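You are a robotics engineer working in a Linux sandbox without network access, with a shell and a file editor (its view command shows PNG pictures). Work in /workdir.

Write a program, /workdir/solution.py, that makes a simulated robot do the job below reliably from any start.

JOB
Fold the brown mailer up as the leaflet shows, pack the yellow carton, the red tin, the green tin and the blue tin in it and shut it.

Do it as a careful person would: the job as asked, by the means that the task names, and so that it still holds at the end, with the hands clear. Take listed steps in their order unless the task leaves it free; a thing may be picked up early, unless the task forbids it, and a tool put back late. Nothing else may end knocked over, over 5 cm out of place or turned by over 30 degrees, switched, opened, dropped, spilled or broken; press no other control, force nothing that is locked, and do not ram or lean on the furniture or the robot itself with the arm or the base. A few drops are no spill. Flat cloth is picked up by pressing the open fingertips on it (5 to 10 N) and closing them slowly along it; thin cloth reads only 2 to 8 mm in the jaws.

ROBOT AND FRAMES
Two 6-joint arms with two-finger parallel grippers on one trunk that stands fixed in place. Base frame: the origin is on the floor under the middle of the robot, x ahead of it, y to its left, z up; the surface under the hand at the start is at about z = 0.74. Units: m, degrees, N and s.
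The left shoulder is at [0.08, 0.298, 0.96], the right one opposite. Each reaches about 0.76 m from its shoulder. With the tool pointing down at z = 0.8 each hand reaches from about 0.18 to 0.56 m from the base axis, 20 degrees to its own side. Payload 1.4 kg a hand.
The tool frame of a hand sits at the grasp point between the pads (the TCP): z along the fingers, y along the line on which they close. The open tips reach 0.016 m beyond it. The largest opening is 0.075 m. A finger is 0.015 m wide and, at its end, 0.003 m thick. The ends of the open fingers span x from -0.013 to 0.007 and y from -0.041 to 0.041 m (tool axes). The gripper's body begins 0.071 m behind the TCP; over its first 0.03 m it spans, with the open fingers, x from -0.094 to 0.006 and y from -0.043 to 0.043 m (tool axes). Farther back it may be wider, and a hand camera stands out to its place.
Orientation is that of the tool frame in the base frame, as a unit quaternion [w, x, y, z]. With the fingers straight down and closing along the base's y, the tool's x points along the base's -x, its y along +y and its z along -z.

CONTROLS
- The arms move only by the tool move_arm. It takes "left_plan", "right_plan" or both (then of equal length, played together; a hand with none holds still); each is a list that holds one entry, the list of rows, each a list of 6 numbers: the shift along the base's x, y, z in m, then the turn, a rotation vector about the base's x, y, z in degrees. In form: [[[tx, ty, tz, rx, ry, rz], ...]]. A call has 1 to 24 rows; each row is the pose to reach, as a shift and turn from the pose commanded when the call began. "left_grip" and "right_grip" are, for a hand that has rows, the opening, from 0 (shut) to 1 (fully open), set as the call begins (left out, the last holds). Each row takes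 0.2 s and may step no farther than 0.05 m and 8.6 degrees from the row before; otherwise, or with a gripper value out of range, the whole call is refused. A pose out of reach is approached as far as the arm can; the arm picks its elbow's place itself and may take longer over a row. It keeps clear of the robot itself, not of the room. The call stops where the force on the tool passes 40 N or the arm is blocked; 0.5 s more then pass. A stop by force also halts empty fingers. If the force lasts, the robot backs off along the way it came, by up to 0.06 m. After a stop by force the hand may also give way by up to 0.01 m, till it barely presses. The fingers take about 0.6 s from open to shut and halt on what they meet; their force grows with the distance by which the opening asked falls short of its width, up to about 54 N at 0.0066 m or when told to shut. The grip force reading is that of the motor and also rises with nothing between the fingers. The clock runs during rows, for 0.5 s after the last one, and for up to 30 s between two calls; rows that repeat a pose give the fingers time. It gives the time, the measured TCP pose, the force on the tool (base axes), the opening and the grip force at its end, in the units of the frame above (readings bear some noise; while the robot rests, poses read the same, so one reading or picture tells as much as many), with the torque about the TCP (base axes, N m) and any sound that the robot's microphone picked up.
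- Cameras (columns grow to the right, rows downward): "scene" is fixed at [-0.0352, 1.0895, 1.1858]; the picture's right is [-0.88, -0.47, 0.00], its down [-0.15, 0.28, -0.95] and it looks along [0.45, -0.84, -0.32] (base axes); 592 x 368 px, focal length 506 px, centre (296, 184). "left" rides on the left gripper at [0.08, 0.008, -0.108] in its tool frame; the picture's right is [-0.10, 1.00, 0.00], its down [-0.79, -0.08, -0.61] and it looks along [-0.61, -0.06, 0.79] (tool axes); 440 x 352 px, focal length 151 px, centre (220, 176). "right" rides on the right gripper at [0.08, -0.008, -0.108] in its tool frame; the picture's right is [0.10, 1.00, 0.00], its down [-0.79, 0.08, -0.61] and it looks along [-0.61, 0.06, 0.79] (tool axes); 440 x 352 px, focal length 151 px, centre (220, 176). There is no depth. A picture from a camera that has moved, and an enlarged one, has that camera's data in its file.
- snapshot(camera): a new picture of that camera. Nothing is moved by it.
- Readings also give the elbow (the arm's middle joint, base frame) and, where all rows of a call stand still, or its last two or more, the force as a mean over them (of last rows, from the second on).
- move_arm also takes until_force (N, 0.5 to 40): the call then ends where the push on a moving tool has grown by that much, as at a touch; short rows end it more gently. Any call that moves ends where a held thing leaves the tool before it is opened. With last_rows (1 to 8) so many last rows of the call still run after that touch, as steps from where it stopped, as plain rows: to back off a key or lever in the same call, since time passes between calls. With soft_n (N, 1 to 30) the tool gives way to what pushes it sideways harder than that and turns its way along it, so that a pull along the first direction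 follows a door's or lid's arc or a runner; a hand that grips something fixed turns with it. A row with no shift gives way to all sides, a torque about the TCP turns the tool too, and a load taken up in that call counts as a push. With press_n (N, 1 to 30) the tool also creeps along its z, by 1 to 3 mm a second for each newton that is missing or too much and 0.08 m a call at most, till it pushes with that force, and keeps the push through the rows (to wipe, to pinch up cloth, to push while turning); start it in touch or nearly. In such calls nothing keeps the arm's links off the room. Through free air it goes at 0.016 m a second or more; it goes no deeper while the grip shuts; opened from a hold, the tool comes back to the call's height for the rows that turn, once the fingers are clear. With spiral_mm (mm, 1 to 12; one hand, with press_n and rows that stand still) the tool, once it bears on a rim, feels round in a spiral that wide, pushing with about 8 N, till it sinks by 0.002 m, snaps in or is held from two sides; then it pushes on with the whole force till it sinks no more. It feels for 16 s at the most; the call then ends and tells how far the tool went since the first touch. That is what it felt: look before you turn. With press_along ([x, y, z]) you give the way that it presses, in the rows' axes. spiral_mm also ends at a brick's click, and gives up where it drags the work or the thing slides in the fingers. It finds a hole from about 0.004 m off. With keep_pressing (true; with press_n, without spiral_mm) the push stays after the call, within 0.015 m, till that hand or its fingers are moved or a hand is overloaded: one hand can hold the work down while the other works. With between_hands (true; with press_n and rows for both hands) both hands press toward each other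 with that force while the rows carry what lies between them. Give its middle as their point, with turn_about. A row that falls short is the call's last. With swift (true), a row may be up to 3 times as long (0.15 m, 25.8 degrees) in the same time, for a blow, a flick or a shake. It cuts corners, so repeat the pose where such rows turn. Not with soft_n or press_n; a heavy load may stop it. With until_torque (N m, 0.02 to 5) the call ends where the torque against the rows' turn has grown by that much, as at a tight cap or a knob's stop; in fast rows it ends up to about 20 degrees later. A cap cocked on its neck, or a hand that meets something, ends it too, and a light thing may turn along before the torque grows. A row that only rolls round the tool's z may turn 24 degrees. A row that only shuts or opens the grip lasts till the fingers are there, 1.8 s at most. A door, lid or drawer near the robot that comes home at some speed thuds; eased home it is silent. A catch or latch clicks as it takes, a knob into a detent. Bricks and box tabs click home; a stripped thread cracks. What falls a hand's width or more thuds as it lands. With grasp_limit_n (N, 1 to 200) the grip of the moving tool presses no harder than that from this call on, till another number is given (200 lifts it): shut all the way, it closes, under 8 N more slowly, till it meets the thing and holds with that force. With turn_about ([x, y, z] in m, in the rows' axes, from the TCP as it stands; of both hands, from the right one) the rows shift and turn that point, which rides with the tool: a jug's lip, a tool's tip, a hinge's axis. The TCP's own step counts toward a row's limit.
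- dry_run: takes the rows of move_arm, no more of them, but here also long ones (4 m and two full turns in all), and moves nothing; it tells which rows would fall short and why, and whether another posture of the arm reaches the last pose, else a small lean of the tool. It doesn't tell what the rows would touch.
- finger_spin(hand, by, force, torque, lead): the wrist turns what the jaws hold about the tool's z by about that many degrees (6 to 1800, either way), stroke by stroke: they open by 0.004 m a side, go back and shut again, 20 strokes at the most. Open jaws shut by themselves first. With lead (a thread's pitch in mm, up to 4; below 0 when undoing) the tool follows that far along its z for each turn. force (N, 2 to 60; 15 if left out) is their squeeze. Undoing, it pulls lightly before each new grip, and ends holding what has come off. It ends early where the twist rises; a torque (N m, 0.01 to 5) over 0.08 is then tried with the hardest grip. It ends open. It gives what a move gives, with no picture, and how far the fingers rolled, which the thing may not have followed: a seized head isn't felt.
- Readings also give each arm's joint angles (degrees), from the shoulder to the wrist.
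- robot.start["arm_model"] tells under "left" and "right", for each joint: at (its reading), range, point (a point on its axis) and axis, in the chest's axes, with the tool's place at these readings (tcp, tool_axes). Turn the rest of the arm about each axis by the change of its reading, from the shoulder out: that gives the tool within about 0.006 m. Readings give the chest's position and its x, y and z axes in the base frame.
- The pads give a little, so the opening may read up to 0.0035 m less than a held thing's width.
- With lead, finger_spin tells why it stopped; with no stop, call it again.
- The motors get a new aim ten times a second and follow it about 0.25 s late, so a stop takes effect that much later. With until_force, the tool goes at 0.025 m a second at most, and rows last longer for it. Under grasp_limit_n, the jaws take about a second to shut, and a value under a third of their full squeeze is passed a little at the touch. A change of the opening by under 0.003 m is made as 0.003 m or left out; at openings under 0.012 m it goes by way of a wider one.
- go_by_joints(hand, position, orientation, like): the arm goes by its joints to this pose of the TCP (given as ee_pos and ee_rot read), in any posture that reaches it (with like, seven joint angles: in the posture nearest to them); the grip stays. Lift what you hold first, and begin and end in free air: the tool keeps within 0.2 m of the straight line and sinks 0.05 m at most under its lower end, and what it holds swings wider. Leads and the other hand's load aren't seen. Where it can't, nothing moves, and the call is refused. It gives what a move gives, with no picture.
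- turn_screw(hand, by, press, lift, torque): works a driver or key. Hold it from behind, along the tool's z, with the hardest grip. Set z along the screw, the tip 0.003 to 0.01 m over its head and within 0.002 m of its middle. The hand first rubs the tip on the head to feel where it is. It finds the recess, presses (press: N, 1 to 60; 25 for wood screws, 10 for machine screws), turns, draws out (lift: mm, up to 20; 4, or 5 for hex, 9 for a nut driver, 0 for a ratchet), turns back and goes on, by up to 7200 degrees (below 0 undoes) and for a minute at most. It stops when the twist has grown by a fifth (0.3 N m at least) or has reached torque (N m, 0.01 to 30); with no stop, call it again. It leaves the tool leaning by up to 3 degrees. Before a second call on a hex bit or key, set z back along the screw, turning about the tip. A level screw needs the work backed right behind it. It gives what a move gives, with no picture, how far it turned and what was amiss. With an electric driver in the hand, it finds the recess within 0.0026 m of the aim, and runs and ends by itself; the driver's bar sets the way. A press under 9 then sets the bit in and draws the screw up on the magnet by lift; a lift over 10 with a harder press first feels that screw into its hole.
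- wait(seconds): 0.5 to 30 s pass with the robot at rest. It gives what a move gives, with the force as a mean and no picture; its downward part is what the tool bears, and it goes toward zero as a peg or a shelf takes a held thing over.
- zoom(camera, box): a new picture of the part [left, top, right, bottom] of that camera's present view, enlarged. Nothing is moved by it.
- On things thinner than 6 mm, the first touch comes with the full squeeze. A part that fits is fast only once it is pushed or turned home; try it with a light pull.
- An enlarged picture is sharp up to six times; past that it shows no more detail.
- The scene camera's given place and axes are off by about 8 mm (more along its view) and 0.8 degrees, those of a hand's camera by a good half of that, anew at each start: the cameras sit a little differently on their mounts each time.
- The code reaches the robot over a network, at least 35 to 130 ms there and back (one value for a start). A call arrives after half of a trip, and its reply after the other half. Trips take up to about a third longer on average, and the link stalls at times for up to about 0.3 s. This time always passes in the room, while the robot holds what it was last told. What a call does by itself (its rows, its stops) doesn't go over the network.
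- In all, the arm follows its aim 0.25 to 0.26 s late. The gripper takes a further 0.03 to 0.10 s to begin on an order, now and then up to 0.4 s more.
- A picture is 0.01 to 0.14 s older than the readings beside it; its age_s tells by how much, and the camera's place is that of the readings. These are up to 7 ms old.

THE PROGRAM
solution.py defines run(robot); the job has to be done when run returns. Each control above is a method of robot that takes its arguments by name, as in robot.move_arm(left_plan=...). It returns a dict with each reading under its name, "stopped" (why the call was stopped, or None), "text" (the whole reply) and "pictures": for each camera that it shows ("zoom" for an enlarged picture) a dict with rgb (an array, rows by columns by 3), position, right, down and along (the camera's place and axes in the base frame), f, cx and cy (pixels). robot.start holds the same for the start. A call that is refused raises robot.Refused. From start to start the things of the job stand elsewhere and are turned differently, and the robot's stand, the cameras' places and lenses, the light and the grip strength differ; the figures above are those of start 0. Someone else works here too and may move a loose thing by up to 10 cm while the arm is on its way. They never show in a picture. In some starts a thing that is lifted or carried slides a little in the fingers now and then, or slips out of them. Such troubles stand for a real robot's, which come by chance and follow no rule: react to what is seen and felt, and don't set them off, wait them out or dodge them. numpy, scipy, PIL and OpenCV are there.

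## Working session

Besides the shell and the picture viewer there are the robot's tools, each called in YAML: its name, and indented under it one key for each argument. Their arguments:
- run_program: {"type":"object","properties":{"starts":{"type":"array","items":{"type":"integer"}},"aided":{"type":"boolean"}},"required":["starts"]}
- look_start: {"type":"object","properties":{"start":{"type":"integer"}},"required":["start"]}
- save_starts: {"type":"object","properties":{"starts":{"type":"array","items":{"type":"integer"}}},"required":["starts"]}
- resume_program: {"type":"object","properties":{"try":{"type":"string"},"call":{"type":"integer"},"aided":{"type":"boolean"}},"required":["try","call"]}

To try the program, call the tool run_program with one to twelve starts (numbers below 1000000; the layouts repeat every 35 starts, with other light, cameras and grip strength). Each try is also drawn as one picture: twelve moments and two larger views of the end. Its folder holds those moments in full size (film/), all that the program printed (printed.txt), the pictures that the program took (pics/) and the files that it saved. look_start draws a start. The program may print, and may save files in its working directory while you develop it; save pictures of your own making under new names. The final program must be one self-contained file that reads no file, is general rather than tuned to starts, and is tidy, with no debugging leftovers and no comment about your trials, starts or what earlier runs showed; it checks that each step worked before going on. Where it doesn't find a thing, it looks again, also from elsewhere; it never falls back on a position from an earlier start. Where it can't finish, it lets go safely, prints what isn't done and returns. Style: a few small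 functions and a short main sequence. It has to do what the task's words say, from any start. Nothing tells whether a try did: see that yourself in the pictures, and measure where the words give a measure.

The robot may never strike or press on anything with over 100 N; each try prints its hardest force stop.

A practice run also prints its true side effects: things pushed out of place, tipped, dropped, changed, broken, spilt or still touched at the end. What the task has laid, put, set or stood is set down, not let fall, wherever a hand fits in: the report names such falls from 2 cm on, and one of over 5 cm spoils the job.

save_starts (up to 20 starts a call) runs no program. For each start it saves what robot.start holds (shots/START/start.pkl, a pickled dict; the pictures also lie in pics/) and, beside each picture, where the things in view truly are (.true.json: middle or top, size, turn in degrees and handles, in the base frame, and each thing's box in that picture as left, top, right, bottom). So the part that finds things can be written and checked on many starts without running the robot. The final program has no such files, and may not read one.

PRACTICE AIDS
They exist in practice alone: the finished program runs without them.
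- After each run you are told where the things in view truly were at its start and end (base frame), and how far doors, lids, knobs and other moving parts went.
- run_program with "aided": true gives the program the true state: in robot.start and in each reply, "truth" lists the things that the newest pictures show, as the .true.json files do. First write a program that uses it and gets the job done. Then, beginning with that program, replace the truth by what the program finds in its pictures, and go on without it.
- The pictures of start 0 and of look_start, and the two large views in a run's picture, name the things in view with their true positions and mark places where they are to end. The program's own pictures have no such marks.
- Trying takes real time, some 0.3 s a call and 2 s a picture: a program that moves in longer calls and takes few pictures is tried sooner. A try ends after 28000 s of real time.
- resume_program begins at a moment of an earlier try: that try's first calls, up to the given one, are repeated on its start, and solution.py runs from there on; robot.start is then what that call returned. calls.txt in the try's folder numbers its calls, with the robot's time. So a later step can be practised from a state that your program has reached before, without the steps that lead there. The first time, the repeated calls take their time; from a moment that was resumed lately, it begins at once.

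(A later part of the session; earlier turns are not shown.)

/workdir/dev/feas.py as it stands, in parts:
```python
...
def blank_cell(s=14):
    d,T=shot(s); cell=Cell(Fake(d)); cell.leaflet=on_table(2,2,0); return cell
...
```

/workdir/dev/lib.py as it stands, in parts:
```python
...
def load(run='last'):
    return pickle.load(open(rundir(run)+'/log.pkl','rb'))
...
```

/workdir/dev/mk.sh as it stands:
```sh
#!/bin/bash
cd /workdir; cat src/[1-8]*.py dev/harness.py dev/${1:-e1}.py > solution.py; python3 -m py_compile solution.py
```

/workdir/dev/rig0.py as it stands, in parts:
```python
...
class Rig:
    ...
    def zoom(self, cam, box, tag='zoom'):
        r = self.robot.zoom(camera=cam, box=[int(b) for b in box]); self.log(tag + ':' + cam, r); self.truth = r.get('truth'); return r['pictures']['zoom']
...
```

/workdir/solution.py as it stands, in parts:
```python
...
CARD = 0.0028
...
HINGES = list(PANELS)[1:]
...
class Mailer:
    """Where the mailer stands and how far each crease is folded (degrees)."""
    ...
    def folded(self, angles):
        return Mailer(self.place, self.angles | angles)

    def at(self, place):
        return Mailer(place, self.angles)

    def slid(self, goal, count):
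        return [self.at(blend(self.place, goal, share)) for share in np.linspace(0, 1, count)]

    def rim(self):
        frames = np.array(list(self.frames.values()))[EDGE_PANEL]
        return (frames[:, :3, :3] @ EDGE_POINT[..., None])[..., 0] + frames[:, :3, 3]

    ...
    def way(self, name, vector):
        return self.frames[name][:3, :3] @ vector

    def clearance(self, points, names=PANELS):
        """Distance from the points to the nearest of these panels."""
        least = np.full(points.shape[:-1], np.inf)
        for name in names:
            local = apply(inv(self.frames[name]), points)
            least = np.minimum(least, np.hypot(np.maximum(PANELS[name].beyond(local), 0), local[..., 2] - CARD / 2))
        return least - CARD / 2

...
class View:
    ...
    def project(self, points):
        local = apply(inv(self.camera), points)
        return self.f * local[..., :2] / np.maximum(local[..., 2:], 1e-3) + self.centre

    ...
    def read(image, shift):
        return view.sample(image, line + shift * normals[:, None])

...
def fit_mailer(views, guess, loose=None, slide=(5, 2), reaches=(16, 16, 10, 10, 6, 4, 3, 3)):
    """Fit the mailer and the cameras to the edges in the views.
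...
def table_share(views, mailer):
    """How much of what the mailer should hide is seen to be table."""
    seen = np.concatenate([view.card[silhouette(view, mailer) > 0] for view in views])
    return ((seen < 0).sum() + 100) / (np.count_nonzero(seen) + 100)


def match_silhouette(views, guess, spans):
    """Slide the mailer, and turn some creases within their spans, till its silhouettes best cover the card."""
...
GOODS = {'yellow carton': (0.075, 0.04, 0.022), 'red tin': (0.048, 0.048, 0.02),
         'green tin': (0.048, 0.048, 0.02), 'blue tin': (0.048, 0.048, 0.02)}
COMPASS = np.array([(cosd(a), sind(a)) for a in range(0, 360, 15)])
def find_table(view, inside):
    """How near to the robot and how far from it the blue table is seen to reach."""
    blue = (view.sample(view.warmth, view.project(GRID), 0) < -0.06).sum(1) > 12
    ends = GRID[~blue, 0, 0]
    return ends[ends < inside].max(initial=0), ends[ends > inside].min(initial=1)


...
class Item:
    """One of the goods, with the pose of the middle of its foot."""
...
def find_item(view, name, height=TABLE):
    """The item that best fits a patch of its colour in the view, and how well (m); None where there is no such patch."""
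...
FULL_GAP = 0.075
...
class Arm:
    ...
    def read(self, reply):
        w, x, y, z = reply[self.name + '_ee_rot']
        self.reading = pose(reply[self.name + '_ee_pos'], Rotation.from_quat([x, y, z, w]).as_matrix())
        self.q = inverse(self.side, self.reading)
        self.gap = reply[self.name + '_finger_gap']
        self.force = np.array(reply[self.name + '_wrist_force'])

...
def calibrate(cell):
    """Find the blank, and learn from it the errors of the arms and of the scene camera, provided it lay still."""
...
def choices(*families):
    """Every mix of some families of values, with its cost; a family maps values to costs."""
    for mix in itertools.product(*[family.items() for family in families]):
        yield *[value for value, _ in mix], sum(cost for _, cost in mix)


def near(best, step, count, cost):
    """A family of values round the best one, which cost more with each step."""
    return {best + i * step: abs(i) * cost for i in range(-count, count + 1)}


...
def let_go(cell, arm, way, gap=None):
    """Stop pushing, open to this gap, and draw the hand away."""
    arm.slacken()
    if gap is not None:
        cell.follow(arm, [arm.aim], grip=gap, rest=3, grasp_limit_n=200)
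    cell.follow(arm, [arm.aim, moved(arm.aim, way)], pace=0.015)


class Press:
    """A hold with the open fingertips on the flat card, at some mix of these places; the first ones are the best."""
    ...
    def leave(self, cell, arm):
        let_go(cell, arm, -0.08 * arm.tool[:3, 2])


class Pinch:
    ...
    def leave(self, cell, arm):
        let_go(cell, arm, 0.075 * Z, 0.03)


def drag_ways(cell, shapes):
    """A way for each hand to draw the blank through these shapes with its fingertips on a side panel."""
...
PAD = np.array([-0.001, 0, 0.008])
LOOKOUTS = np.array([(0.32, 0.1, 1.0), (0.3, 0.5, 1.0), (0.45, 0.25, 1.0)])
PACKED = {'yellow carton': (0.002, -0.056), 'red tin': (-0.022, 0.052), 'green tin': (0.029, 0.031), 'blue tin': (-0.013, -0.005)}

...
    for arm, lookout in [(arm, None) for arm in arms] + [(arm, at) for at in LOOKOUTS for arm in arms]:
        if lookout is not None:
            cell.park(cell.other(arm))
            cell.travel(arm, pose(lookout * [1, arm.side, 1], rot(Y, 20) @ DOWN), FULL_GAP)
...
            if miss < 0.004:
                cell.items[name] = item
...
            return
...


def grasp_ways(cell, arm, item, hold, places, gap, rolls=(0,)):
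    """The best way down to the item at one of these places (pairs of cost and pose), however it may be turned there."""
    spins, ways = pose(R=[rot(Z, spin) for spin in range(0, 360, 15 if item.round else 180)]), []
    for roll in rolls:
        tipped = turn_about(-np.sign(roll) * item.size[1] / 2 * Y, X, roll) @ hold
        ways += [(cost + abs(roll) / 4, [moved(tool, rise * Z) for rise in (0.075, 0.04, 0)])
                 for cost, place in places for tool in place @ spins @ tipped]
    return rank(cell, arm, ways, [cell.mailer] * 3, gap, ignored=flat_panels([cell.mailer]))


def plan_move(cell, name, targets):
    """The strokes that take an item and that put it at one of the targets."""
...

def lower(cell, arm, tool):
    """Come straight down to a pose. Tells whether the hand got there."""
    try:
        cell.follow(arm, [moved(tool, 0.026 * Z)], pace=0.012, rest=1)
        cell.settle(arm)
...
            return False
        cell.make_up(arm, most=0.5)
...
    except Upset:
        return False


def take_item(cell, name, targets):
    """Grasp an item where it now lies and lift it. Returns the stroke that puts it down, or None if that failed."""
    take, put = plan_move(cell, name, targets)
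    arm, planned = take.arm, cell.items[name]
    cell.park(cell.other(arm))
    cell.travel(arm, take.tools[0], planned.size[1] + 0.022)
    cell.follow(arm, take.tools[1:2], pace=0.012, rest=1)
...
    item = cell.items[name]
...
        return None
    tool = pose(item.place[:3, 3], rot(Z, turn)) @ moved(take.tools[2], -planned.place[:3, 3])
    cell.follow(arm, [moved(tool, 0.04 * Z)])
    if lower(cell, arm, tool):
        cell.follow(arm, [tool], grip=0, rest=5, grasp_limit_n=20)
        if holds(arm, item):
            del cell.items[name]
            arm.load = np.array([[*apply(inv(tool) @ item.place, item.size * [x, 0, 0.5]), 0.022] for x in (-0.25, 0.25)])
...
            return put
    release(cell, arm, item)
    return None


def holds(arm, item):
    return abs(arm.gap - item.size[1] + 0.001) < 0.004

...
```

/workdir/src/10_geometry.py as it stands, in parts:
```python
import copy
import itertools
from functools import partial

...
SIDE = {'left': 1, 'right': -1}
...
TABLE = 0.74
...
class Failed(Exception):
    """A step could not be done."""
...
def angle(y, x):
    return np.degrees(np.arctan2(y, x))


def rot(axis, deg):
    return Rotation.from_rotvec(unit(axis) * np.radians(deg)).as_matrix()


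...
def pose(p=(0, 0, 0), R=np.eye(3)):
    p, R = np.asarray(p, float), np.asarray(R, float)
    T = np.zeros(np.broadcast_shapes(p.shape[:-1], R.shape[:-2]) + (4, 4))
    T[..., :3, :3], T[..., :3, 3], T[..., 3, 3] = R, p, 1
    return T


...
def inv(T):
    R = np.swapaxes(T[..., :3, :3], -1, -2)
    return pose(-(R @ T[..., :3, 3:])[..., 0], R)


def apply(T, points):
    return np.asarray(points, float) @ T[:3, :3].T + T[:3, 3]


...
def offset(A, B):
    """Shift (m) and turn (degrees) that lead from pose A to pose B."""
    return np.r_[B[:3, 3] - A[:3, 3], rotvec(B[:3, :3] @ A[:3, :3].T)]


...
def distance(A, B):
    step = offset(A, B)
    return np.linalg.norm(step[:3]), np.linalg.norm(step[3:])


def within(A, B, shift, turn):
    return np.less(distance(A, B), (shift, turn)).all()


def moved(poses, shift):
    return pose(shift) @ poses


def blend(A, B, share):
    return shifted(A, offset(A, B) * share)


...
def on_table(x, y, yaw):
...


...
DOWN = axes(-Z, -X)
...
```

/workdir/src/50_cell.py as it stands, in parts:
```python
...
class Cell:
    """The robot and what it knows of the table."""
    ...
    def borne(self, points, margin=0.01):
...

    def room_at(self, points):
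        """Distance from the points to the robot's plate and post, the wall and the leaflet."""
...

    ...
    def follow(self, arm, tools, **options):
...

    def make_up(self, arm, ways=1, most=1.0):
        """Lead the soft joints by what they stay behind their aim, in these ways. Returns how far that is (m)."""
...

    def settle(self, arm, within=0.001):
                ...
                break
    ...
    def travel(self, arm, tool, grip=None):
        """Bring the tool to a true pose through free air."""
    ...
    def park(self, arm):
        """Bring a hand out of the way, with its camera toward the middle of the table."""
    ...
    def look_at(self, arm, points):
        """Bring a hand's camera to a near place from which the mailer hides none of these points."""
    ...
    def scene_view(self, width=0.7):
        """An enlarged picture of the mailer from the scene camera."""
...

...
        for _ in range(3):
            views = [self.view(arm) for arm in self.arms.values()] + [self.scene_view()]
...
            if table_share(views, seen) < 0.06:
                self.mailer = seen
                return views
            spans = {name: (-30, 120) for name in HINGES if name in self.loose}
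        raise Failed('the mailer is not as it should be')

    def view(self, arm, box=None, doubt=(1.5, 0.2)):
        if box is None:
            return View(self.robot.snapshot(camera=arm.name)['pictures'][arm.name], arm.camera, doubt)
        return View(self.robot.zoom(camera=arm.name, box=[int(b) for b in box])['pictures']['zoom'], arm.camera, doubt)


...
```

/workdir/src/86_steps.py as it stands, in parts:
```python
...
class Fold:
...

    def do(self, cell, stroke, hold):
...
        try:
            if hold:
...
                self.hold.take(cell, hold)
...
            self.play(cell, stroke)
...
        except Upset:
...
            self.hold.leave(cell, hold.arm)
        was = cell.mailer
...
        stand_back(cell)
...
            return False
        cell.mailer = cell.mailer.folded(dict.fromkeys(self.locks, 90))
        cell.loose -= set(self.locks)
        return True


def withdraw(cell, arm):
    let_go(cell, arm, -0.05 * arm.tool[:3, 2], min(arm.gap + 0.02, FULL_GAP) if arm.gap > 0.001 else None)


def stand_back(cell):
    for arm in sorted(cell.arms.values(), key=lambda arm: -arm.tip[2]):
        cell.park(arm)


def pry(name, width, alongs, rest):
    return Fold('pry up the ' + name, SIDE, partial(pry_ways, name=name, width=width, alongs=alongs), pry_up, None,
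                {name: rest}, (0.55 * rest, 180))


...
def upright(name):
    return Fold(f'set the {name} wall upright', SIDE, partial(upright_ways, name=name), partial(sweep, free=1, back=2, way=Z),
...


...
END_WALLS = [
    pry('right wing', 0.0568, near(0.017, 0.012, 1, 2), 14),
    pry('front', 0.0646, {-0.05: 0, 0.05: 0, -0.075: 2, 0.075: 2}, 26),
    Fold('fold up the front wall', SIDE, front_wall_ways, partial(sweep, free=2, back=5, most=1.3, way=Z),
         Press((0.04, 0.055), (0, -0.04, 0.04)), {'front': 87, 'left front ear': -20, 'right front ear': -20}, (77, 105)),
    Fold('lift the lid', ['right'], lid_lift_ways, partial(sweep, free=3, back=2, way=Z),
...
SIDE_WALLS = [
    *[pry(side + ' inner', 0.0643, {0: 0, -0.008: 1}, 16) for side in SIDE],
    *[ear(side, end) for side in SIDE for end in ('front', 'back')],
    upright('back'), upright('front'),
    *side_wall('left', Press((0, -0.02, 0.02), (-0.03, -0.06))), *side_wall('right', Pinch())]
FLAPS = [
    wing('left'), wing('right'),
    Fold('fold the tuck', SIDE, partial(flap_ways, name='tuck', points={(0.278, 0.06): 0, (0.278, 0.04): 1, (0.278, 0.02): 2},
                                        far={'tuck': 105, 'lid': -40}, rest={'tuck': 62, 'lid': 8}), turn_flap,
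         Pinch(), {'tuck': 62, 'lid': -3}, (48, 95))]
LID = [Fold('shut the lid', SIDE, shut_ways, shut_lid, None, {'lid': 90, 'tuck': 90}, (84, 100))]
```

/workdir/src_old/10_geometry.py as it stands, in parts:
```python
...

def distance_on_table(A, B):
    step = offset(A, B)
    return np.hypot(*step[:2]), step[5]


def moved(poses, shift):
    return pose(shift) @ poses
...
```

```bash
cd /workdir && ls runs/068*/pics | head -5 && python3 - <<'E'
def sub(path, old, new, count=1):
    s=open(path).read(); assert old in s, (path, old); open(path,'w').write(s.replace(old,new,count))
sub('src/10_geometry.py','import itertools\n','import copy\nimport itertools\n')
p='src/86_steps.py'
s=open(p).read()
a=s.index('    def do(self'); b=s.index('def pry(name')
s=s[:a]+'''    def do(self, cell, stroke, hold):
        """Play the stroke, clear the hands away, and look at what came of it. Tells whether it has worked."""
        busy, played = stroke.arm, False
        try:
            if hold:
                busy = hold.arm
                self.hold.take(cell, hold)
                busy = stroke.arm
            self.play(cell, stroke)
            played = True
        except Upset:
            withdraw(cell, busy)
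        if hold and busy is stroke.arm:
            self.hold.leave(cell, hold.arm)
        was = cell.mailer
        cell.mailer = was.folded(self.leaves if played else {})
        stand_back(cell)
        cell.look({name: (was.angles[name], a) for name, a in self.leaves.items()})
        if not played or not self.span[0] <= cell.mailer.angles[next(iter(self.leaves))] <= self.span[1]:
            return False
        cell.mailer = cell.mailer.folded(dict.fromkeys(self.locks, 90))
        cell.loose -= set(self.locks)
        return True


def withdraw(cell, arm):
    let_go(cell, arm, -0.05 * arm.tool[:3, 2], min(arm.gap + 0.02, FULL_GAP) if arm.gap > 0.001 else None)


def stand_back(cell):
    for arm in sorted(cell.arms.values(), key=lambda arm: -arm.tip[2]):
        cell.park(arm)


'''+s[b:]
s=s.replace('''    def done(self, mailer):
        return self.span[0] <= mailer.angles[next(iter(self.leaves))] <= self.span[1]

''','')
s=s.replace("""['left'], partial(upright_ways, name=name), partial(sweep, free=1, back=2, way=Z),
                Press((0, -0.02, 0.02), (-0.03, -0.06)), {name: 87}, (82, 105))""","""SIDE, partial(upright_ways, name=name), partial(sweep, free=1, back=2, way=Z),
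                Press((0, -0.02, 0.02), (0, -0.04, 0.04)), {name: 87}, (77, 105))""")
open(p,'w').write(s)
p='src/50_cell.py'
s=open(p).read()
a=s.index('    def look(self'); b=s.index('    def view(self')
s=s[:a]+'''    def look(self, changes=None):
        """Learn the mailer's place and loose creases anew. changes holds the old and the hoped-for angle of creases just worked."""
        spans = {name: (min(angles) - 12, max(angles) + 20) for name, angles in (changes or {}).items()}
        self.loose |= set(spans)
        for _ in range(3):
            views = [self.view(arm) for arm in self.arms.values()] + [self.scene_view()]
            seen = match_silhouette(views, self.mailer, spans)
            seen = fit_mailer(views, seen, {name: 5 if name in spans else 2 for name in self.loose})
            if table_share(views, seen) < 0.06:
                self.mailer = seen
                return views
            spans = {name: (-30, 120) for name in HINGES if name in self.loose}
        raise Failed('the mailer is not as it should be')

'''+s[b:]
open(p,'w').write(s)
p='src/75_goods.py'
s=open(p).read()
a=s.index('def locate('); b=s.index('def grasp_ways')
s=s[:a]+'''def locate(cell, names, first=None):
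    """Find items in a hand's picture; failing that, look from other places."""
    arms, missing = sorted(cell.arms.values(), key=lambda arm: arm is not first), list(names)
    for arm, lookout in [(arm, None) for arm in arms] + [(arm, at) for at in LOOKOUTS for arm in arms]:
        if lookout is not None:
            cell.park(cell.other(arm))
            cell.travel(arm, pose(lookout * [1, arm.side, 1], rot(Y, 20) @ DOWN), FULL_GAP)
        view = cell.view(arm)
        for name in list(missing):
            item, miss = find_item(view, name)
            if miss < 0.004:
                cell.items[name] = item
                missing.remove(name)
        if not missing:
            return
    raise Failed(f'the {missing[0]} is nowhere to be seen')


'''+s[b:]
a=s.index('def lower(')
s=s[:a]+'''def lower(cell, arm, tool):
    """Come straight down to a pose. Tells whether the hand got there."""
    try:
        cell.follow(arm, [moved(tool, 0.026 * Z)], pace=0.012, rest=1)
        cell.settle(arm)
        if not cell.follow(arm, [moved(tool, 0.006 * Z)], pace=0.006, rest=1) or distance(arm.tool, arm.aim)[0] > 0.007:
            return False
        cell.make_up(arm, most=0.5)
        return cell.follow(arm, [tool], pace=0.004, rest=1)
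    except Upset:
        return False


def take_item(cell, name, targets):
    """Grasp an item where it now lies and lift it. Returns the stroke that puts it down, or None if that failed."""
    take, put = plan_move(cell, name, targets)
    arm, planned = take.arm, cell.items[name]
    cell.park(cell.other(arm))
    cell.travel(arm, take.tools[0], planned.size[1] + 0.022)
    cell.follow(arm, take.tools[1:2], pace=0.012, rest=1)
    locate(cell, [name], arm)
    item = cell.items[name]
    turn = 0 if item.round else (offset(planned.place, item.place)[5] + 90) % 180 - 90
    if distance(planned.place, item.place)[0] > 0.012 or abs(turn) > 10 or not within(arm.tool, take.tools[1], 0.02, 10):
        return None
    tool = pose(item.place[:3, 3], rot(Z, turn)) @ moved(take.tools[2], -planned.place[:3, 3])
    cell.follow(arm, [moved(tool, 0.04 * Z)])
    if lower(cell, arm, tool):
        cell.follow(arm, [tool], grip=0, rest=5, grasp_limit_n=20)
        if holds(arm, item):
            del cell.items[name]
            arm.load = np.array([[*apply(inv(tool) @ item.place, item.size * [x, 0, 0.5]), 0.022] for x in (-0.25, 0.25)])
            cell.follow(arm, [moved(tool, 0.06 * Z)], pace=0.012)
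            return put
    release(cell, arm, item)
    return None


def holds(arm, item):
    return abs(arm.gap - item.size[1] + 0.001) < 0.004


def release(cell, arm, item):
    cell.follow(arm, [arm.aim], grip=item.size[1] + 0.007, rest=3, grasp_limit_n=200)
    arm.load = np.zeros((0, 4))
    cell.follow(arm, [moved(arm.aim, 0.075 * Z)], pace=0.012)


def move_item(cell, name, targets):
    """Bring an item to one of the targets, and see that it got there."""
    for _ in range(8):
        item = cell.items[name]
        put = take_item(cell, name, targets)
        if put:
            cell.travel(put.arm, put.tools[0])
            if holds(put.arm, item):
                lower(cell, put.arm, moved(put.tools[2], -0.001 * Z))
            release(cell, put.arm, item)
            cell.look_at(put.arm, apply(put.tools[2], PAD) + np.c_[0.036 * COMPASS, np.zeros(len(COMPASS))])
            locate(cell, [name], put.arm)
            if min(distance(cell.items[name].place, place)[0] for _, place in targets) < 0.012:
                return
    raise Failed(f'the {name} could not be put in its place')


def clear_away(cell, shapes):
    """Set aside the goods that lie near the mailer in any of these shapes. Tells whether there were any."""
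    def room(points):
        return np.min([shape.clearance(points) for shape in shapes], 0)

    in_the_way = [name for name, item in cell.items.items() if room(item.place[:3, 3]) < 0.08]
    for name in in_the_way:
        spots = np.array([(x, y, TABLE) for x in np.arange(0.26, 0.5, 0.04) for y in (-0.64, -0.58, -0.52, 0.36, 0.42, 0.48, 0.54)])
        free = cell.borne(spots, 0.05) & (room(spots) > 0.11) & (cell.room_at(spots) > 0.08)
        for other in cell.items.keys() - {name}:
            free &= cell.items[other].distance(spots) > 0.075
        costs = 10 * np.linalg.norm(spots - cell.items[name].place[:3, 3], axis=1) + 10 * np.abs(spots[:, 0] - 0.36)
        move_item(cell, name, [(costs[i] - costs[free].min(), on_table(*spots[i, :2], yaw))
                               for i in sorted(np.flatnonzero(free), key=lambda i: costs[i])[:4]
                               for yaw in ((0,) if cell.items[name].round else (0, 45, 90, 135))])
    return bool(in_the_way)
'''
open(p,'w').write(s)
sub('src/10_geometry.py','''def distance_on_table(A, B):
    step = offset(A, B)
    return np.hypot(*step[:2]), step[5]


''','')
E
cat > src/88_main.py <<'E'


# ---------------------------------------------------------------- the job

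def places(xs, ys, yaws):
    """Places for the mailer, the best first; the arguments are families of values with costs."""
    return [on_table(x, y, yaw) for x, y, yaw, _ in sorted(choices(xs, ys, yaws), key=lambda mix: mix[-1])]


def can_slide(cell, goal):
    room = [cell.room_at(shape.rim()).min() for shape in cell.mailer.slid(goal, 7)]
    return min(room) > min(room[0] - 0.004, 0.01) and room[-1] > 0.015 and cell.borne(goal[:3, 3], 0.07)


def rehearse(cell, folds, place):
    """How many of these folds could be done in turn with the mailer at this place and the goods out of the way."""
    stage = copy.copy(cell)
    stage.mailer, stage.items = cell.mailer.at(place), {}
    for count, fold in enumerate(folds):
        if fold.plan(stage) is None:
            return count
        stage.mailer = stage.mailer.folded(fold.leaves)
    return len(folds)


def choose_place(cell, folds, candidates):
    """The number of the first place at which all of these folds can be done, or else the most of them."""
    counts = {}
    for number, place in enumerate(candidates):
        if can_slide(cell, place):
            counts[number] = rehearse(cell, folds, place)
            if counts[number] == len(folds) or len(counts) > 8 and any(counts.values()):
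                break
    if not any(counts.values()):
        raise Failed(f'there is no room to {folds[0].what}')
    return max(counts, key=counts.get)


def bring(cell, goal):
    """Slide the mailer to a place, with the goods out of its way."""
    for _ in range(5):
        if clear_away(cell, cell.mailer.slid(goal, 7)):
            stand_back(cell)
            cell.look()
        if within(cell.mailer.place, goal, 0.01, 2.5):
            return
        ways, play = (pull_ways, pull) if cell.mailer.angles['left outer'] == 90 else (drag_ways, drag)
        paths = (cell.mailer.slid(blend(cell.mailer.place, goal, share), 7) for share in (1, 0.6, 0.3))
        strokes = next(filter(None, (ways(cell, shapes) for shapes in paths)), None)
        if strokes is None:
            return
        try:
            play(cell, strokes)
            cell.mailer = strokes[0].shapes[-1]
        except Upset:
            for stroke in strokes:
                withdraw(cell, stroke.arm)
        stand_back(cell)
        cell.look()


def work(cell, folds, candidates):
    """Do these folds in turn, each till it has worked, and move the mailer where it leaves no room for the next."""
    place = None
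    for number, fold in enumerate(folds):
        untried = list(candidates)
        for _ in range(5):
            plan = place is not None and within(cell.mailer.place, place, 0.03, 10) and fold.plan(cell)
            if not plan:
                place = untried.pop(choose_place(cell, folds[number:], untried))
                bring(cell, place)
                plan = fold.plan(cell)
            if plan and fold.do(cell, *plan[1:]):
                break
        else:
            raise Failed(f'the hands did not manage to {fold.what}')


def find_things(cell):
    calibrate(cell)
    locate(cell, GOODS)
    stand_back(cell)
    cell.look()


def fold_walls(cell):
    work(cell, END_WALLS, places({0.39: 0, 0.41: 1, 0.37: 1, 0.355: 3}, {-0.1: 0, -0.06: 0.6, -0.14: 0.5, -0.18: 2}, {-42: 0, -50: 0.7, -36: 1.2}))
    work(cell, SIDE_WALLS, places({0.39: 0, 0.405: 1.5, 0.375: 1.4, 0.36: 3}, near(-0.07, 0.04, 3, 0.5), {1: 0, 8: 2, -7: 2}))


def pack(cell):
    for name, (u, v) in PACKED.items():
        move_item(cell, name, [(0, cell.mailer.place @ pose([u, v, CARD]))])
    cell.items = {}
    stand_back(cell)
    cell.look()


def shut(cell):
    work(cell, FLAPS, [cell.mailer.place] + places(near(0.36, 0.02, 2, 1), near(-0.07, 0.04, 2, 0.5), near(0, 12, 1, 1.5)))
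    work(cell, LID, places(near(0.36, 0.02, 2, 1), {-0.03: 0, -0.07: 0.5, -0.11: 2}, {-40: 0, -50: 0.7, -30: 1.2}))


def let_be(cell):
    """Set down what a hand holds, and bring both hands clear as far as may be."""
    for arm in cell.arms.values():
        try:
            if len(arm.load):
                lower(cell, arm, moved(arm.tool, (TABLE + 0.008 - arm.tip[2]) * Z))
                arm.load = np.zeros((0, 4))
            withdraw(cell, arm)
            cell.park(arm)
        except Failed:
            print(f'The {arm.name} hand could not be brought clear.')


JOB = {'finding the things': find_things, 'folding the mailer': fold_walls, 'packing it': pack, 'shutting it': shut}


def run(robot):
    cell, left = Cell(robot), list(JOB)
    try:
        for step in JOB.values():
            step(cell)
            left.pop(0)
    except (Failed, robot.Refused) as why:
        print(f'Stopped, as {why}. Not done: {", ".join(left)}.')
        if cell.mailer is not None:
            let_be(cell)
E
cp dev/harness.py dev/harness_old.py
cat > dev/harness.py <<'E'


import pickle, time, traceback, os, sys
np.set_printoptions(precision=1, suppress=True, linewidth=200)
LOG = []
T0 = time.time()
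TRUE_NAMES = {'front wall': 'front', 'back wall': 'back', 'lid': 'lid'}
for _s in SIDE:
    TRUE_NAMES.update({_s + ' front ear': _s + ' front ear', _s + ' back ear': _s + ' back ear', _s + ' lid wing': _s + ' wing',
                       _s + ' outer wall': _s + ' outer', _s + ' wall top': _s + ' top', _s + ' inner wall': _s + ' inner'})
def short(n): return ''.join(w[0] for w in n.split()).upper() if ' ' in n else n
def true_angles(truth):
    return {TRUE_NAMES.get(t['name'][13:], 'tuck'): t['now'] for t in truth or [] if 'now' in t}
def xyyaw(T): return np.array([T[0, 3] * 1000, T[1, 3] * 1000, angle(T[1, 0], T[0, 0])])
def fmt(a, least=1.5): return ' '.join(f'{short(k)}={v:.0f}' for k, v in a.items() if abs(v) > least)
def true_place(truth):
    m = [t for t in truth or [] if t['name'] == 'brown mailer']
    return (np.array([m[0]['centre'][0] * 1000, m[0]['centre'][1] * 1000, (m[0]['yaw'] + 270) % 360 - 180, m[0]['centre'][2] * 1000, m[0]['tilt']])) if m else None
def callers(n=3, skip=2):
    f = sys._getframe(skip); names = []
    while f and len(names) < n:
        if f.f_code.co_name not in ('follow', 'follow_both', 'play', 'call') and not f.f_code.co_name.startswith(('<', '_')): names.append(f.f_code.co_name)
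        f = f.f_back
    return '<'.join(names)
class Spy:
    def __init__(self, robot):
        self._r, self.start, self.Refused, self.n, self.cell, self.truth, self.waited = robot, robot.start, robot.Refused, 0, None, None, 0
    def __getattr__(self, name):
        def call(**kw):
            t = time.time(); r = getattr(self._r, name)(**kw); self.n += 1; self.waited += time.time() - t
            if r.get('pictures'): self.truth = r.get('truth')
            c = self.cell
            for line in r['text'].split('\n'):
                if any(w in line for w in ('click', 'thud', 'crack', 'sound', 'heard')): print('   SOUND', self.n, line, callers())
                if 'out of reach' in line and not r['stopped']: print('   REACH', self.n, line[:170], callers())
            if r['stopped']: print('   STOP', self.n, r['stopped'][:130], callers())
            e = dict(n=self.n, name=name, kw=kw, r={k: v for k, v in r.items() if k not in ('pictures', 'text')})
            if c is not None and r.get('pictures') and c.mailer is not None:
                e['pic'] = [{k: v for k, v in p.items() if k != 'rgb'} for p in r['pictures'].values()][0]
                e['cams'] = {h: a.camera for h, a in c.arms.items()} | {'scene': c.scene.camera}
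                e['mailer'] = (c.mailer.place, dict(c.mailer.angles)); e['q'] = {h: a.q for h, a in c.arms.items()}
            LOG.append(e)
            return r
        return call
def state_of(cell):
    scene = {k: v for k, v in cell.scene.__dict__.items() if k not in ('rgb', 'warmth', 'tone')}; scene['card'] = scene['card'].astype(np.int8)
    return dict(arms={h: dict(a.__dict__) for h, a in cell.arms.items()}, n=cell.robot.n, mailer=(cell.mailer.place, cell.mailer.angles),
                scene=scene, items={k: dict(v.__dict__) for k, v in cell.items.items()},
                rest={k: v for k, v in cell.__dict__.items() if k not in ('robot', 'arms', 'scene', 'mailer', 'items')})
def mark(cell, name):
    pickle.dump(state_of(cell), open(f'state_{cell.robot.n}.pkl', 'wb')); print(f'== {cell.robot.n} {name}  (real {time.time() - T0:.0f}, waited {cell.robot.waited:.0f})', flush=True)
def restore(spy, path):
    s = pickle.load(open(path, 'rb')); cell = Cell.__new__(Cell); cell.__dict__.update(s['rest']); cell.robot = spy; spy.n = s['n']
    def make(cls, d):
        o = cls.__new__(cls); o.__dict__.update(d); return o
    cell.arms = {h: make(Arm, d) for h, d in s['arms'].items()}; cell.scene = make(View, s['scene']); cell.mailer = Mailer(*s['mailer'])
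    cell.items = {k: make(Item, d) for k, d in s['items'].items()}; spy.cell = cell
    return cell
def recent_truth(k=3):
    t = {}
    for e in LOG[-k:]:
        if 'pic' in e: t.update({x['name']: x for x in e['r'].get('truth') or []})
    return list(t.values())
def peek(cell, tag, p=None, width=0.42):
    s = cell.scene; p = cell.mailer.place[:3, 3] + [0, 0, 0.05] if p is None else p
    u, v = s.project(p); w = s.f * width / apply(inv(s.camera), p)[2] / 2; h = w * 368 / 592
    u = np.clip(u, w, 592 - w); v = np.clip(v, h, 368 - h)
    cell.robot.zoom(camera='scene', box=[int(u - w), int(v - h), int(u + w), int(v + h)]); t = cell.robot.truth
    print(f'   [{cell.robot.n}] {tag}: {true_place(t)} {fmt(true_angles(t))}')
def wrap(owner, name):
    def deco(f):
        old = getattr(owner, name) if owner else globals()[name]
        def _new(*a, **k): return f(old, *a, **k)
        setattr(owner, name, _new) if owner else globals().__setitem__(name, _new)
    return deco
@wrap(Cell, 'play')
def _(old, self, postures, grip=None, **o):
    try:
        return old(self, postures, grip, **o)
    finally:
        with open('trace.txt', 'a') as t:
            for a in postures:
                tip = apply(inv(self.mailer.place), a.tip) * 1000
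                t.write(f'{self.robot.n} {a.name[0]} n{len(postures[a])} tip{tip} miss{offset(a.aim, a.tool)[:3] * 1000} F{a.force} gap {a.gap * 1000:.1f} lead{a.lead} {callers()}\n')
@wrap(Cell, '__init__')
def _(old, self, robot):
    old(self, robot); robot.cell = self
SHARE = [0]
@wrap(None, 'table_share')
def _(old, views, m):
    SHARE[0] = old(views, m)
    if SHARE[0] > 0.06: print(f'   poor fit {SHARE[0]:.3f}', xyyaw(m.place), fmt(m.angles))
    return SHARE[0]
@wrap(Cell, 'look')
def _(old, self, changes=None):
    v = old(self, changes); M = self.mailer; t = recent_truth(); ta = true_angles(t); tp = true_place(t)
    ang = ' '.join(f'{short(k)}={a:.0f}' + (f'({ta[k]:.0f})' if k in ta else '') for k, a in M.angles.items()
                   if (k in (changes or {}) or k in ta and abs(a - ta[k]) > 3.5 or not ta and changes and k in self.loose))
    print(f'   [{self.robot.n}] {callers(1)} {xyyaw(M.place)} err {None if tp is None else xyyaw(M.place) - tp[:3]} n{M.agree} s{SHARE[0]:.3f} {ang}')
    return v
@wrap(Fold, 'do')
def _(old, self, cell, s, h):
    mark(cell, f'{self.what} {s.arm.name} {s.score:.0f}' + (f'/{h.score:.0f}' if h else ''))
    ok = old(self, cell, s, h)
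    if not ok: print('   !!! NOT DONE', self.what)
    return ok
@wrap(None, 'withdraw')
def _(old, cell, arm):
    print('   !!! withdraw', arm.name, repr(sys.exc_info()[1])); return old(cell, arm)
@wrap(None, 'bring')
def _(old, cell, goal):
    mark(cell, f'bring {xyyaw(goal)}'); return old(cell, goal)
@wrap(None, 'rehearse')
def _(old, cell, folds, place):
    n = old(cell, folds, place)
    if n < len(folds): print('   rehearsal', xyyaw(place), 'fails at', folds[n].what)
    return n
@wrap(None, 'move_item')
def _(old, cell, name, targets):
    mark(cell, f'move {name} {xyyaw(cell.items[name].place)} -> {xyyaw(targets[0][1])}'); return old(cell, name, targets)
@wrap(None, 'plan_move')
def _(old, cell, name, targets):
    take, put = old(cell, name, targets); print(f'   plan {take.arm.name} {take.score:.0f} {put.score:.0f}', take.tools[0][:3, 2], put.tools[0][:3, 2]); return take, put
@wrap(None, 'locate')
def _(old, cell, names, first=None):
    n = cell.robot.n; old(cell, names, first); t = {x['name']: x for x in recent_truth(cell.robot.n - n)}
    print(f'   [{cell.robot.n}] located', *[f'{k} {xyyaw(cell.items[k].place)}' + (f' err {(cell.items[k].place[:2, 3] - t[k]["centre"][:2]) * 1000} z {t[k]["centre"][2]:.3f} tilt {t[k].get("tilt")}' if k in t else '') for k in names])
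@wrap(None, 'lower')
def _(old, cell, arm, tool):
    ok = old(cell, arm, tool)
    if not ok: print('   !!! lower failed', cell.robot.n, offset(arm.tool, tool)[:3] * 1000)
    return ok
@wrap(None, 'learn_arms')
def _(old, cell):
    ok = old(cell); print('   learnt', ok, cell.robot.n, xyyaw(cell.mailer.place), *[f'\n     {a.errors} {(a.eye - a.mount)[:3, 3] * 1000}' for a in cell.arms.values()]); return ok
@wrap(None, 'calibrate')
def _(old, cell):
    old(cell); mark(cell, f'calibrated leaflet {xyyaw(cell.leaflet)} table {np.array(cell.table) * 1000}')
main = run
def run(robot):
    spy = Spy(robot)
    try:
        experiment(spy)
    except Exception:
        print(traceback.format_exc(limit=-6))
    finally:
        print(f'== end {spy.n} real {time.time() - T0:.0f} waited {spy.waited:.0f} cpu {time.process_time():.0f}')
        pickle.dump(LOG, open('log.pkl', 'wb'))
E
cat > dev/full.py <<'E'
def experiment(spy):
    main(spy)
E
sed -i 's/^    angles_before.*//' dev/feas.py; dev/mk.sh full && python3 -m pyflakes solution.py 2>/dev/null | head; python3 - <<'E'
exec(open('/workdir/dev/feas.py').read().split("if __name__")[0])
import time
L=pickle.load(open('/workdir/dev/layouts.pkl','rb'))
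P1=places({0.39: 0, 0.41: 1, 0.37: 1, 0.355: 3}, {-0.1: 0, -0.06: 0.6, -0.14: 0.5, -0.18: 2}, {-42: 0, -50: 0.7, -36: 1.2})
for s,l in L.items():
    t0=time.time()
    cell=blank_cell(s); cell.mailer=Mailer(l['mailer']); cell.leaflet=l['leaflet']
    fit_mailer([cell.scene],cell.mailer,slide=(0.01,0.01),reaches=(25,25,16,8,8,6,4,3,3)); cell.table=find_table(cell.scene,cell.mailer.place[0,3])
    try:
        p=P1[choose_place(cell,END_WALLS,P1)]
    except Failed as e: print(s,e); continue
    shapes=cell.mailer.slid(p,7); d=[[round(k.score) for k in drag_ways(cell,cell.mailer.slid(blend(cell.mailer.place,p,sh),7))] for sh in (1,0.6)]
    cell.items={k:Item(k,v) for k,v in l['items'].items()}; out=[]
    def move_item(cell,name,targets):
        try:
            take,put=plan_move(cell,name,targets); out.append(f'{name[0]}:{take.arm.name[0]}{take.score:.0f}/{put.score:.0f}'); cell.items[name]=Item(name,on_table(*put.tools[2][:2,3],0))
        except Failed as e: out.append(f'{name} FAIL')
    clear_away(cell,shapes)
    print(s,np.array(cell.table),xyyaw(p),d,out,f'{time.time()-t0:.0f}',flush=True)
E
```

```text
841_zoom.json
841_zoom.png
846_right.json
846_right.png
866_right.json
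0 [0.13 0.76] [ 390. -100.  -42.] [[12, 7], [12, 10]] ['y:r8/12', 'g:l12/12', 'b:r9/12'] 6
1 [0.23 0.87] [ 390. -100.  -42.] [[], [12, 8]] ['yellow carton FAIL', 'r:l12/12', 'green tin FAIL', 'b:r12/12'] 5
2 [0.17 0.8 ] [ 390. -100.  -42.] [[12, 12], [12, 12]] ['r:l12/12', 'g:l12/12', 'b:r12/12'] 5
3 [0.23 0.85] [ 370. -100.  -42.] [[12, 10], [12, 12]] ['y:r12/12', 'g:l12/12', 'b:r12/12'] 5
4 [0.27 0.92] [ 390. -100.  -42.] [[12, 10], [12, 12]] ['y:r12/12', 'g:l12/12', 'b:r12/12'] 5
5 [0.17 0.76] [ 390. -100.  -42.] [[12, 12], [12, 12]] ['y:r12/12', 'g:l12/12', 'b:r12/12'] 5
6 [0.27 0.91] [ 390. -100.  -42.] [[12, 9], [12, 12]] ['y:r12/12', 'r:l12/12', 'g:l11/12', 'b:r12/12'] 5
7 there is no room to pry up the right wing
8 [0.12 0.75] [ 390. -140.  -42.] [[10, 10], [12, 12]] ['y:r11/12', 'b:r12/12'] 5
9 [0.2  0.86] [ 390. -100.  -42.] [[12, 8], [12, 10]] ['y:r12/12', 'r:l12/12', 'g:l12/12', 'b:r12/12'] 5
10 [0.23 0.87] [ 390. -100.  -42.] [[12, 10], [12, 12]] ['y:r12/12', 'b:r12/12'] 5
11 [0.27 0.91] [ 390. -100.  -42.] [[12, 12], [12, 12]] ['y:r12/12', 'r:l12/12', 'b:r12/12'] 5
12 [0.17 0.81] [ 390. -100.  -42.] [[12, 12], [12, 12]] ['y:r12/12', 'r:l12/12', 'b:r12/12'] 5
13 [0.13 0.76] [ 390. -100.  -42.] [[12, 9], [12, 8]] ['y:r12/12', 'b:r12/12'] 5
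14 [0.17 0.82] [ 390. -100.  -42.] [[12, 10], [12, 12]] ['y:r12/12', 'r:l12/12', 'g:l12/12', 'b:r12/12'] 5
15 [0.22 0.86] [ 390. -100.  -42.] [[12, 12], [12, 12]] ['y:r12/12', 'b:r12/12'] 5
16 [0.17 0.76] [ 390. -100.  -42.] [[12, 10], [12, 9]] ['y:r12/12', 'r:l10/12', 'g:l12/12', 'b:r12/12'] 5
17 [0.18 0.81] [ 390. -140.  -42.] [[10, 12], [12, 12]] ['y:r12/12', 'g:l12/12', 'b:r12/12'] 5
18 [0.23 0.87] [ 390. -100.  -42.] [[12, 10], [12, 12]] ['y:r12/12', 'r:l12/12', 'g:l12/12', 'b:r12/12'] 5
19 [0.21 0.86] [ 390. -100.  -42.] [[12, 10], [12, 12]] ['y:r12/12', 'b:r12/12'] 5
```

```bash
cd /workdir && cat > dev/t.py <<'E'
exec(open('/workdir/dev/feas.py').read().split("if __name__")[0])
cell=blank_cell(); cell.mailer=Mailer(on_table(1.5,1.5,0))
def take_score(name,place,rolls=(0,)):
    item=Item(name,place); best=-99
    for pitch, cost in {0: 0, -12: 0.2, -24: 0.5, -33: 1, -42: 1.5, 12: 1, 24: 2}.items():
        R = rot(Y, pitch) @ DOWN
        hold = pose((0.014 + abs(pitch) / 18000) * Z - R @ PAD, R)
        for arm in cell.arms.values():
            for t in grasp_ways(cell, arm, item, hold, [(0, item.place)], item.size[1] + 0.02,rolls): best=max(best,t.score-cost)
        if best>9: break
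    return best
ys=np.arange(0.0,-0.65,-0.1)
for name,yaw,rolls in (('red tin',0,(0,)),('yellow carton',0,(0,)),('yellow carton',45,(0,)),('yellow carton',90,(0,)),('yellow carton',135,(0,)),('yellow carton',90,(0,-10,10,-20,20))):
    print(name,yaw,rolls,ys)
    for x in (0.16,0.19,0.22,0.26,0.5,0.55,0.6,0.65,0.7,0.75):
        print(f'{x:.2f}',' '.join(f'{take_score(name,on_table(x,y,yaw),rolls):4.0f}' for y in ys),flush=True)
E
python3 dev/t.py; python3 - <<'E'
exec(open('/workdir/dev/lib.py').read())
L=pickle.load(open('/workdir/dev/layouts.pkl','rb'))
print([xyyaw(l['items']['yellow carton']).round().tolist() for l in L.values()])
E
```

```text
red tin 0 (0,) [ 0.  -0.1 -0.2 -0.3 -0.4 -0.5 -0.6]
0.16  -99  -99  -99  -99  -99   10   12
0.19   -1   -1   -1   -1   -1   12   12
0.22   10   10   10   10   10   12   12
0.26   12   12   12   12   12   12   12
0.50   12   12   12   12   12   12   12
0.55   11   12   12   12   12   12   11
0.60   10   11   12   12   12   11   10
0.65  -99   10   11   11   11   10  -99
0.70  -99  -99    9   10    9  -99  -99
0.75  -99  -99  -99  -99  -99  -99  -99
yellow carton 0 (0,) [ 0.  -0.1 -0.2 -0.3 -0.4 -0.5 -0.6]
0.16  -99  -99  -99  -99  -99   -1   12
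0.19   -1   -1   -1   -1   -1   11   12
0.22   10   10   10   10   10   12   12
0.26   11   11   11   11   11   12   12
0.50   12   12   12   12   12   12   12
0.55   11   12   12   12   12   12   11
0.60   10   11   12   12   12   11   10
0.65  -99   10   11   11   11   10  -99
0.70  -99  -99    8   10    8  -99  -99
0.75  -99  -99  -99  -99  -99  -99  -99
yellow carton 45 (0,) [ 0.  -0.1 -0.2 -0.3 -0.4 -0.5 -0.6]
0.16  -99  -99  -99  -99  -99   11   12
0.19  -99  -99  -99  -99  -99   11   12
0.22    9    9    9    9    9   12   12
0.26   11   11   11   11   12   12   12
0.50   12   12   12   12   12   12  -99
0.55   11   12   12   12   12   10  -99
0.60   10   11   12   12   11  -99  -99
0.65  -99   10   10   10  -99  -99  -99
0.70  -99  -99  -99  -99  -99  -99  -99
0.75  -99  -99  -99  -99  -99  -99  -99
yellow carton 90 (0,) [ 0.  -0.1 -0.2 -0.3 -0.4 -0.5 -0.6]
0.16  -99  -99  -99  -99  -99   10   12
0.19  -99  -99  -99  -99  -99   10   12
0.22  -99  -99  -99  -99  -99   12   12
0.26   12   12   12   12   12   12   12
0.50   12   12   12   12   12   12   12
0.55    9    9   12   12   12    9    9
0.60  -99  -99  -99  -99  -99  -99  -99
0.65  -99  -99  -99  -99  -99  -99  -99
0.70  -99  -99  -99  -99  -99  -99  -99
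0.75  -99  -99  -99  -99  -99  -99  -99
yellow carton 135 (0,) [ 0.  -0.1 -0.2 -0.3 -0.4 -0.5 -0.6]
0.16  -99  -99  -99  -99  -99   10   12
0.19  -99  -99  -99  -99  -99   10   12
0.22    9    9    9    9    9   10   12
0.26   11   11   11   11   11   11   12
0.50   12   12   12   12   12   12   12
0.55   11   10   12   12   12   12   11
0.60   10  -99   11   12   12   11   10
0.65  -99  -99  -99   10   10   10  -99
0.70  -99  -99  -99  -99  -99  -99  -99
0.75  -99  -99  -99  -99  -99  -99  -99
yellow carton 90 (0, -10, 10, -20, 20) [ 0.  -0.1 -0.2 -0.3 -0.4 -0.5 -0.6]
0.16  -99  -99  -99  -99  -99   10   12
0.19  -99  -99  -99  -99  -99   10   12
0.22    7    7    7    7    7   12   12
0.26   12   12   12   12   12   12   12
0.50    9   12   12   12   12   12    9
0.55    9    9   12   12   12    9    9
0.60    6    8   10   10   10    8    6
0.65  -99    6    7    7    7    6  -99
0.70  -99  -99  -99  -99  -99  -99  -99
0.75  -99  -99  -99  -99  -99  -99  -99
[[201.0, -98.0, 2.0], [611.0, -138.0, -60.0], [377.0, -406.0, -22.0], [407.0, -295.0, -52.0], [609.0, -336.0, 12.0], [304.0, -343.0, 176.0], [637.0, -343.0, -27.0], [206.0, -376.0, 113.0], [210.0, -316.0, -15.0], [323.0, -299.0, 96.0], [553.0, -351.0, -172.0], [425.0, -440.0, 133.0], [453.0, -303.0, -6.0], [552.0, -126.0, 24.0], [529.0, -175.0, -54.0], [643.0, -285.0, -2.0], [391.0, -291.0, 123.0], [546.0, -324.0, -52.0], [454.0, -366.0, 128.0], [516.0, -301.0, 102.0]]
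```

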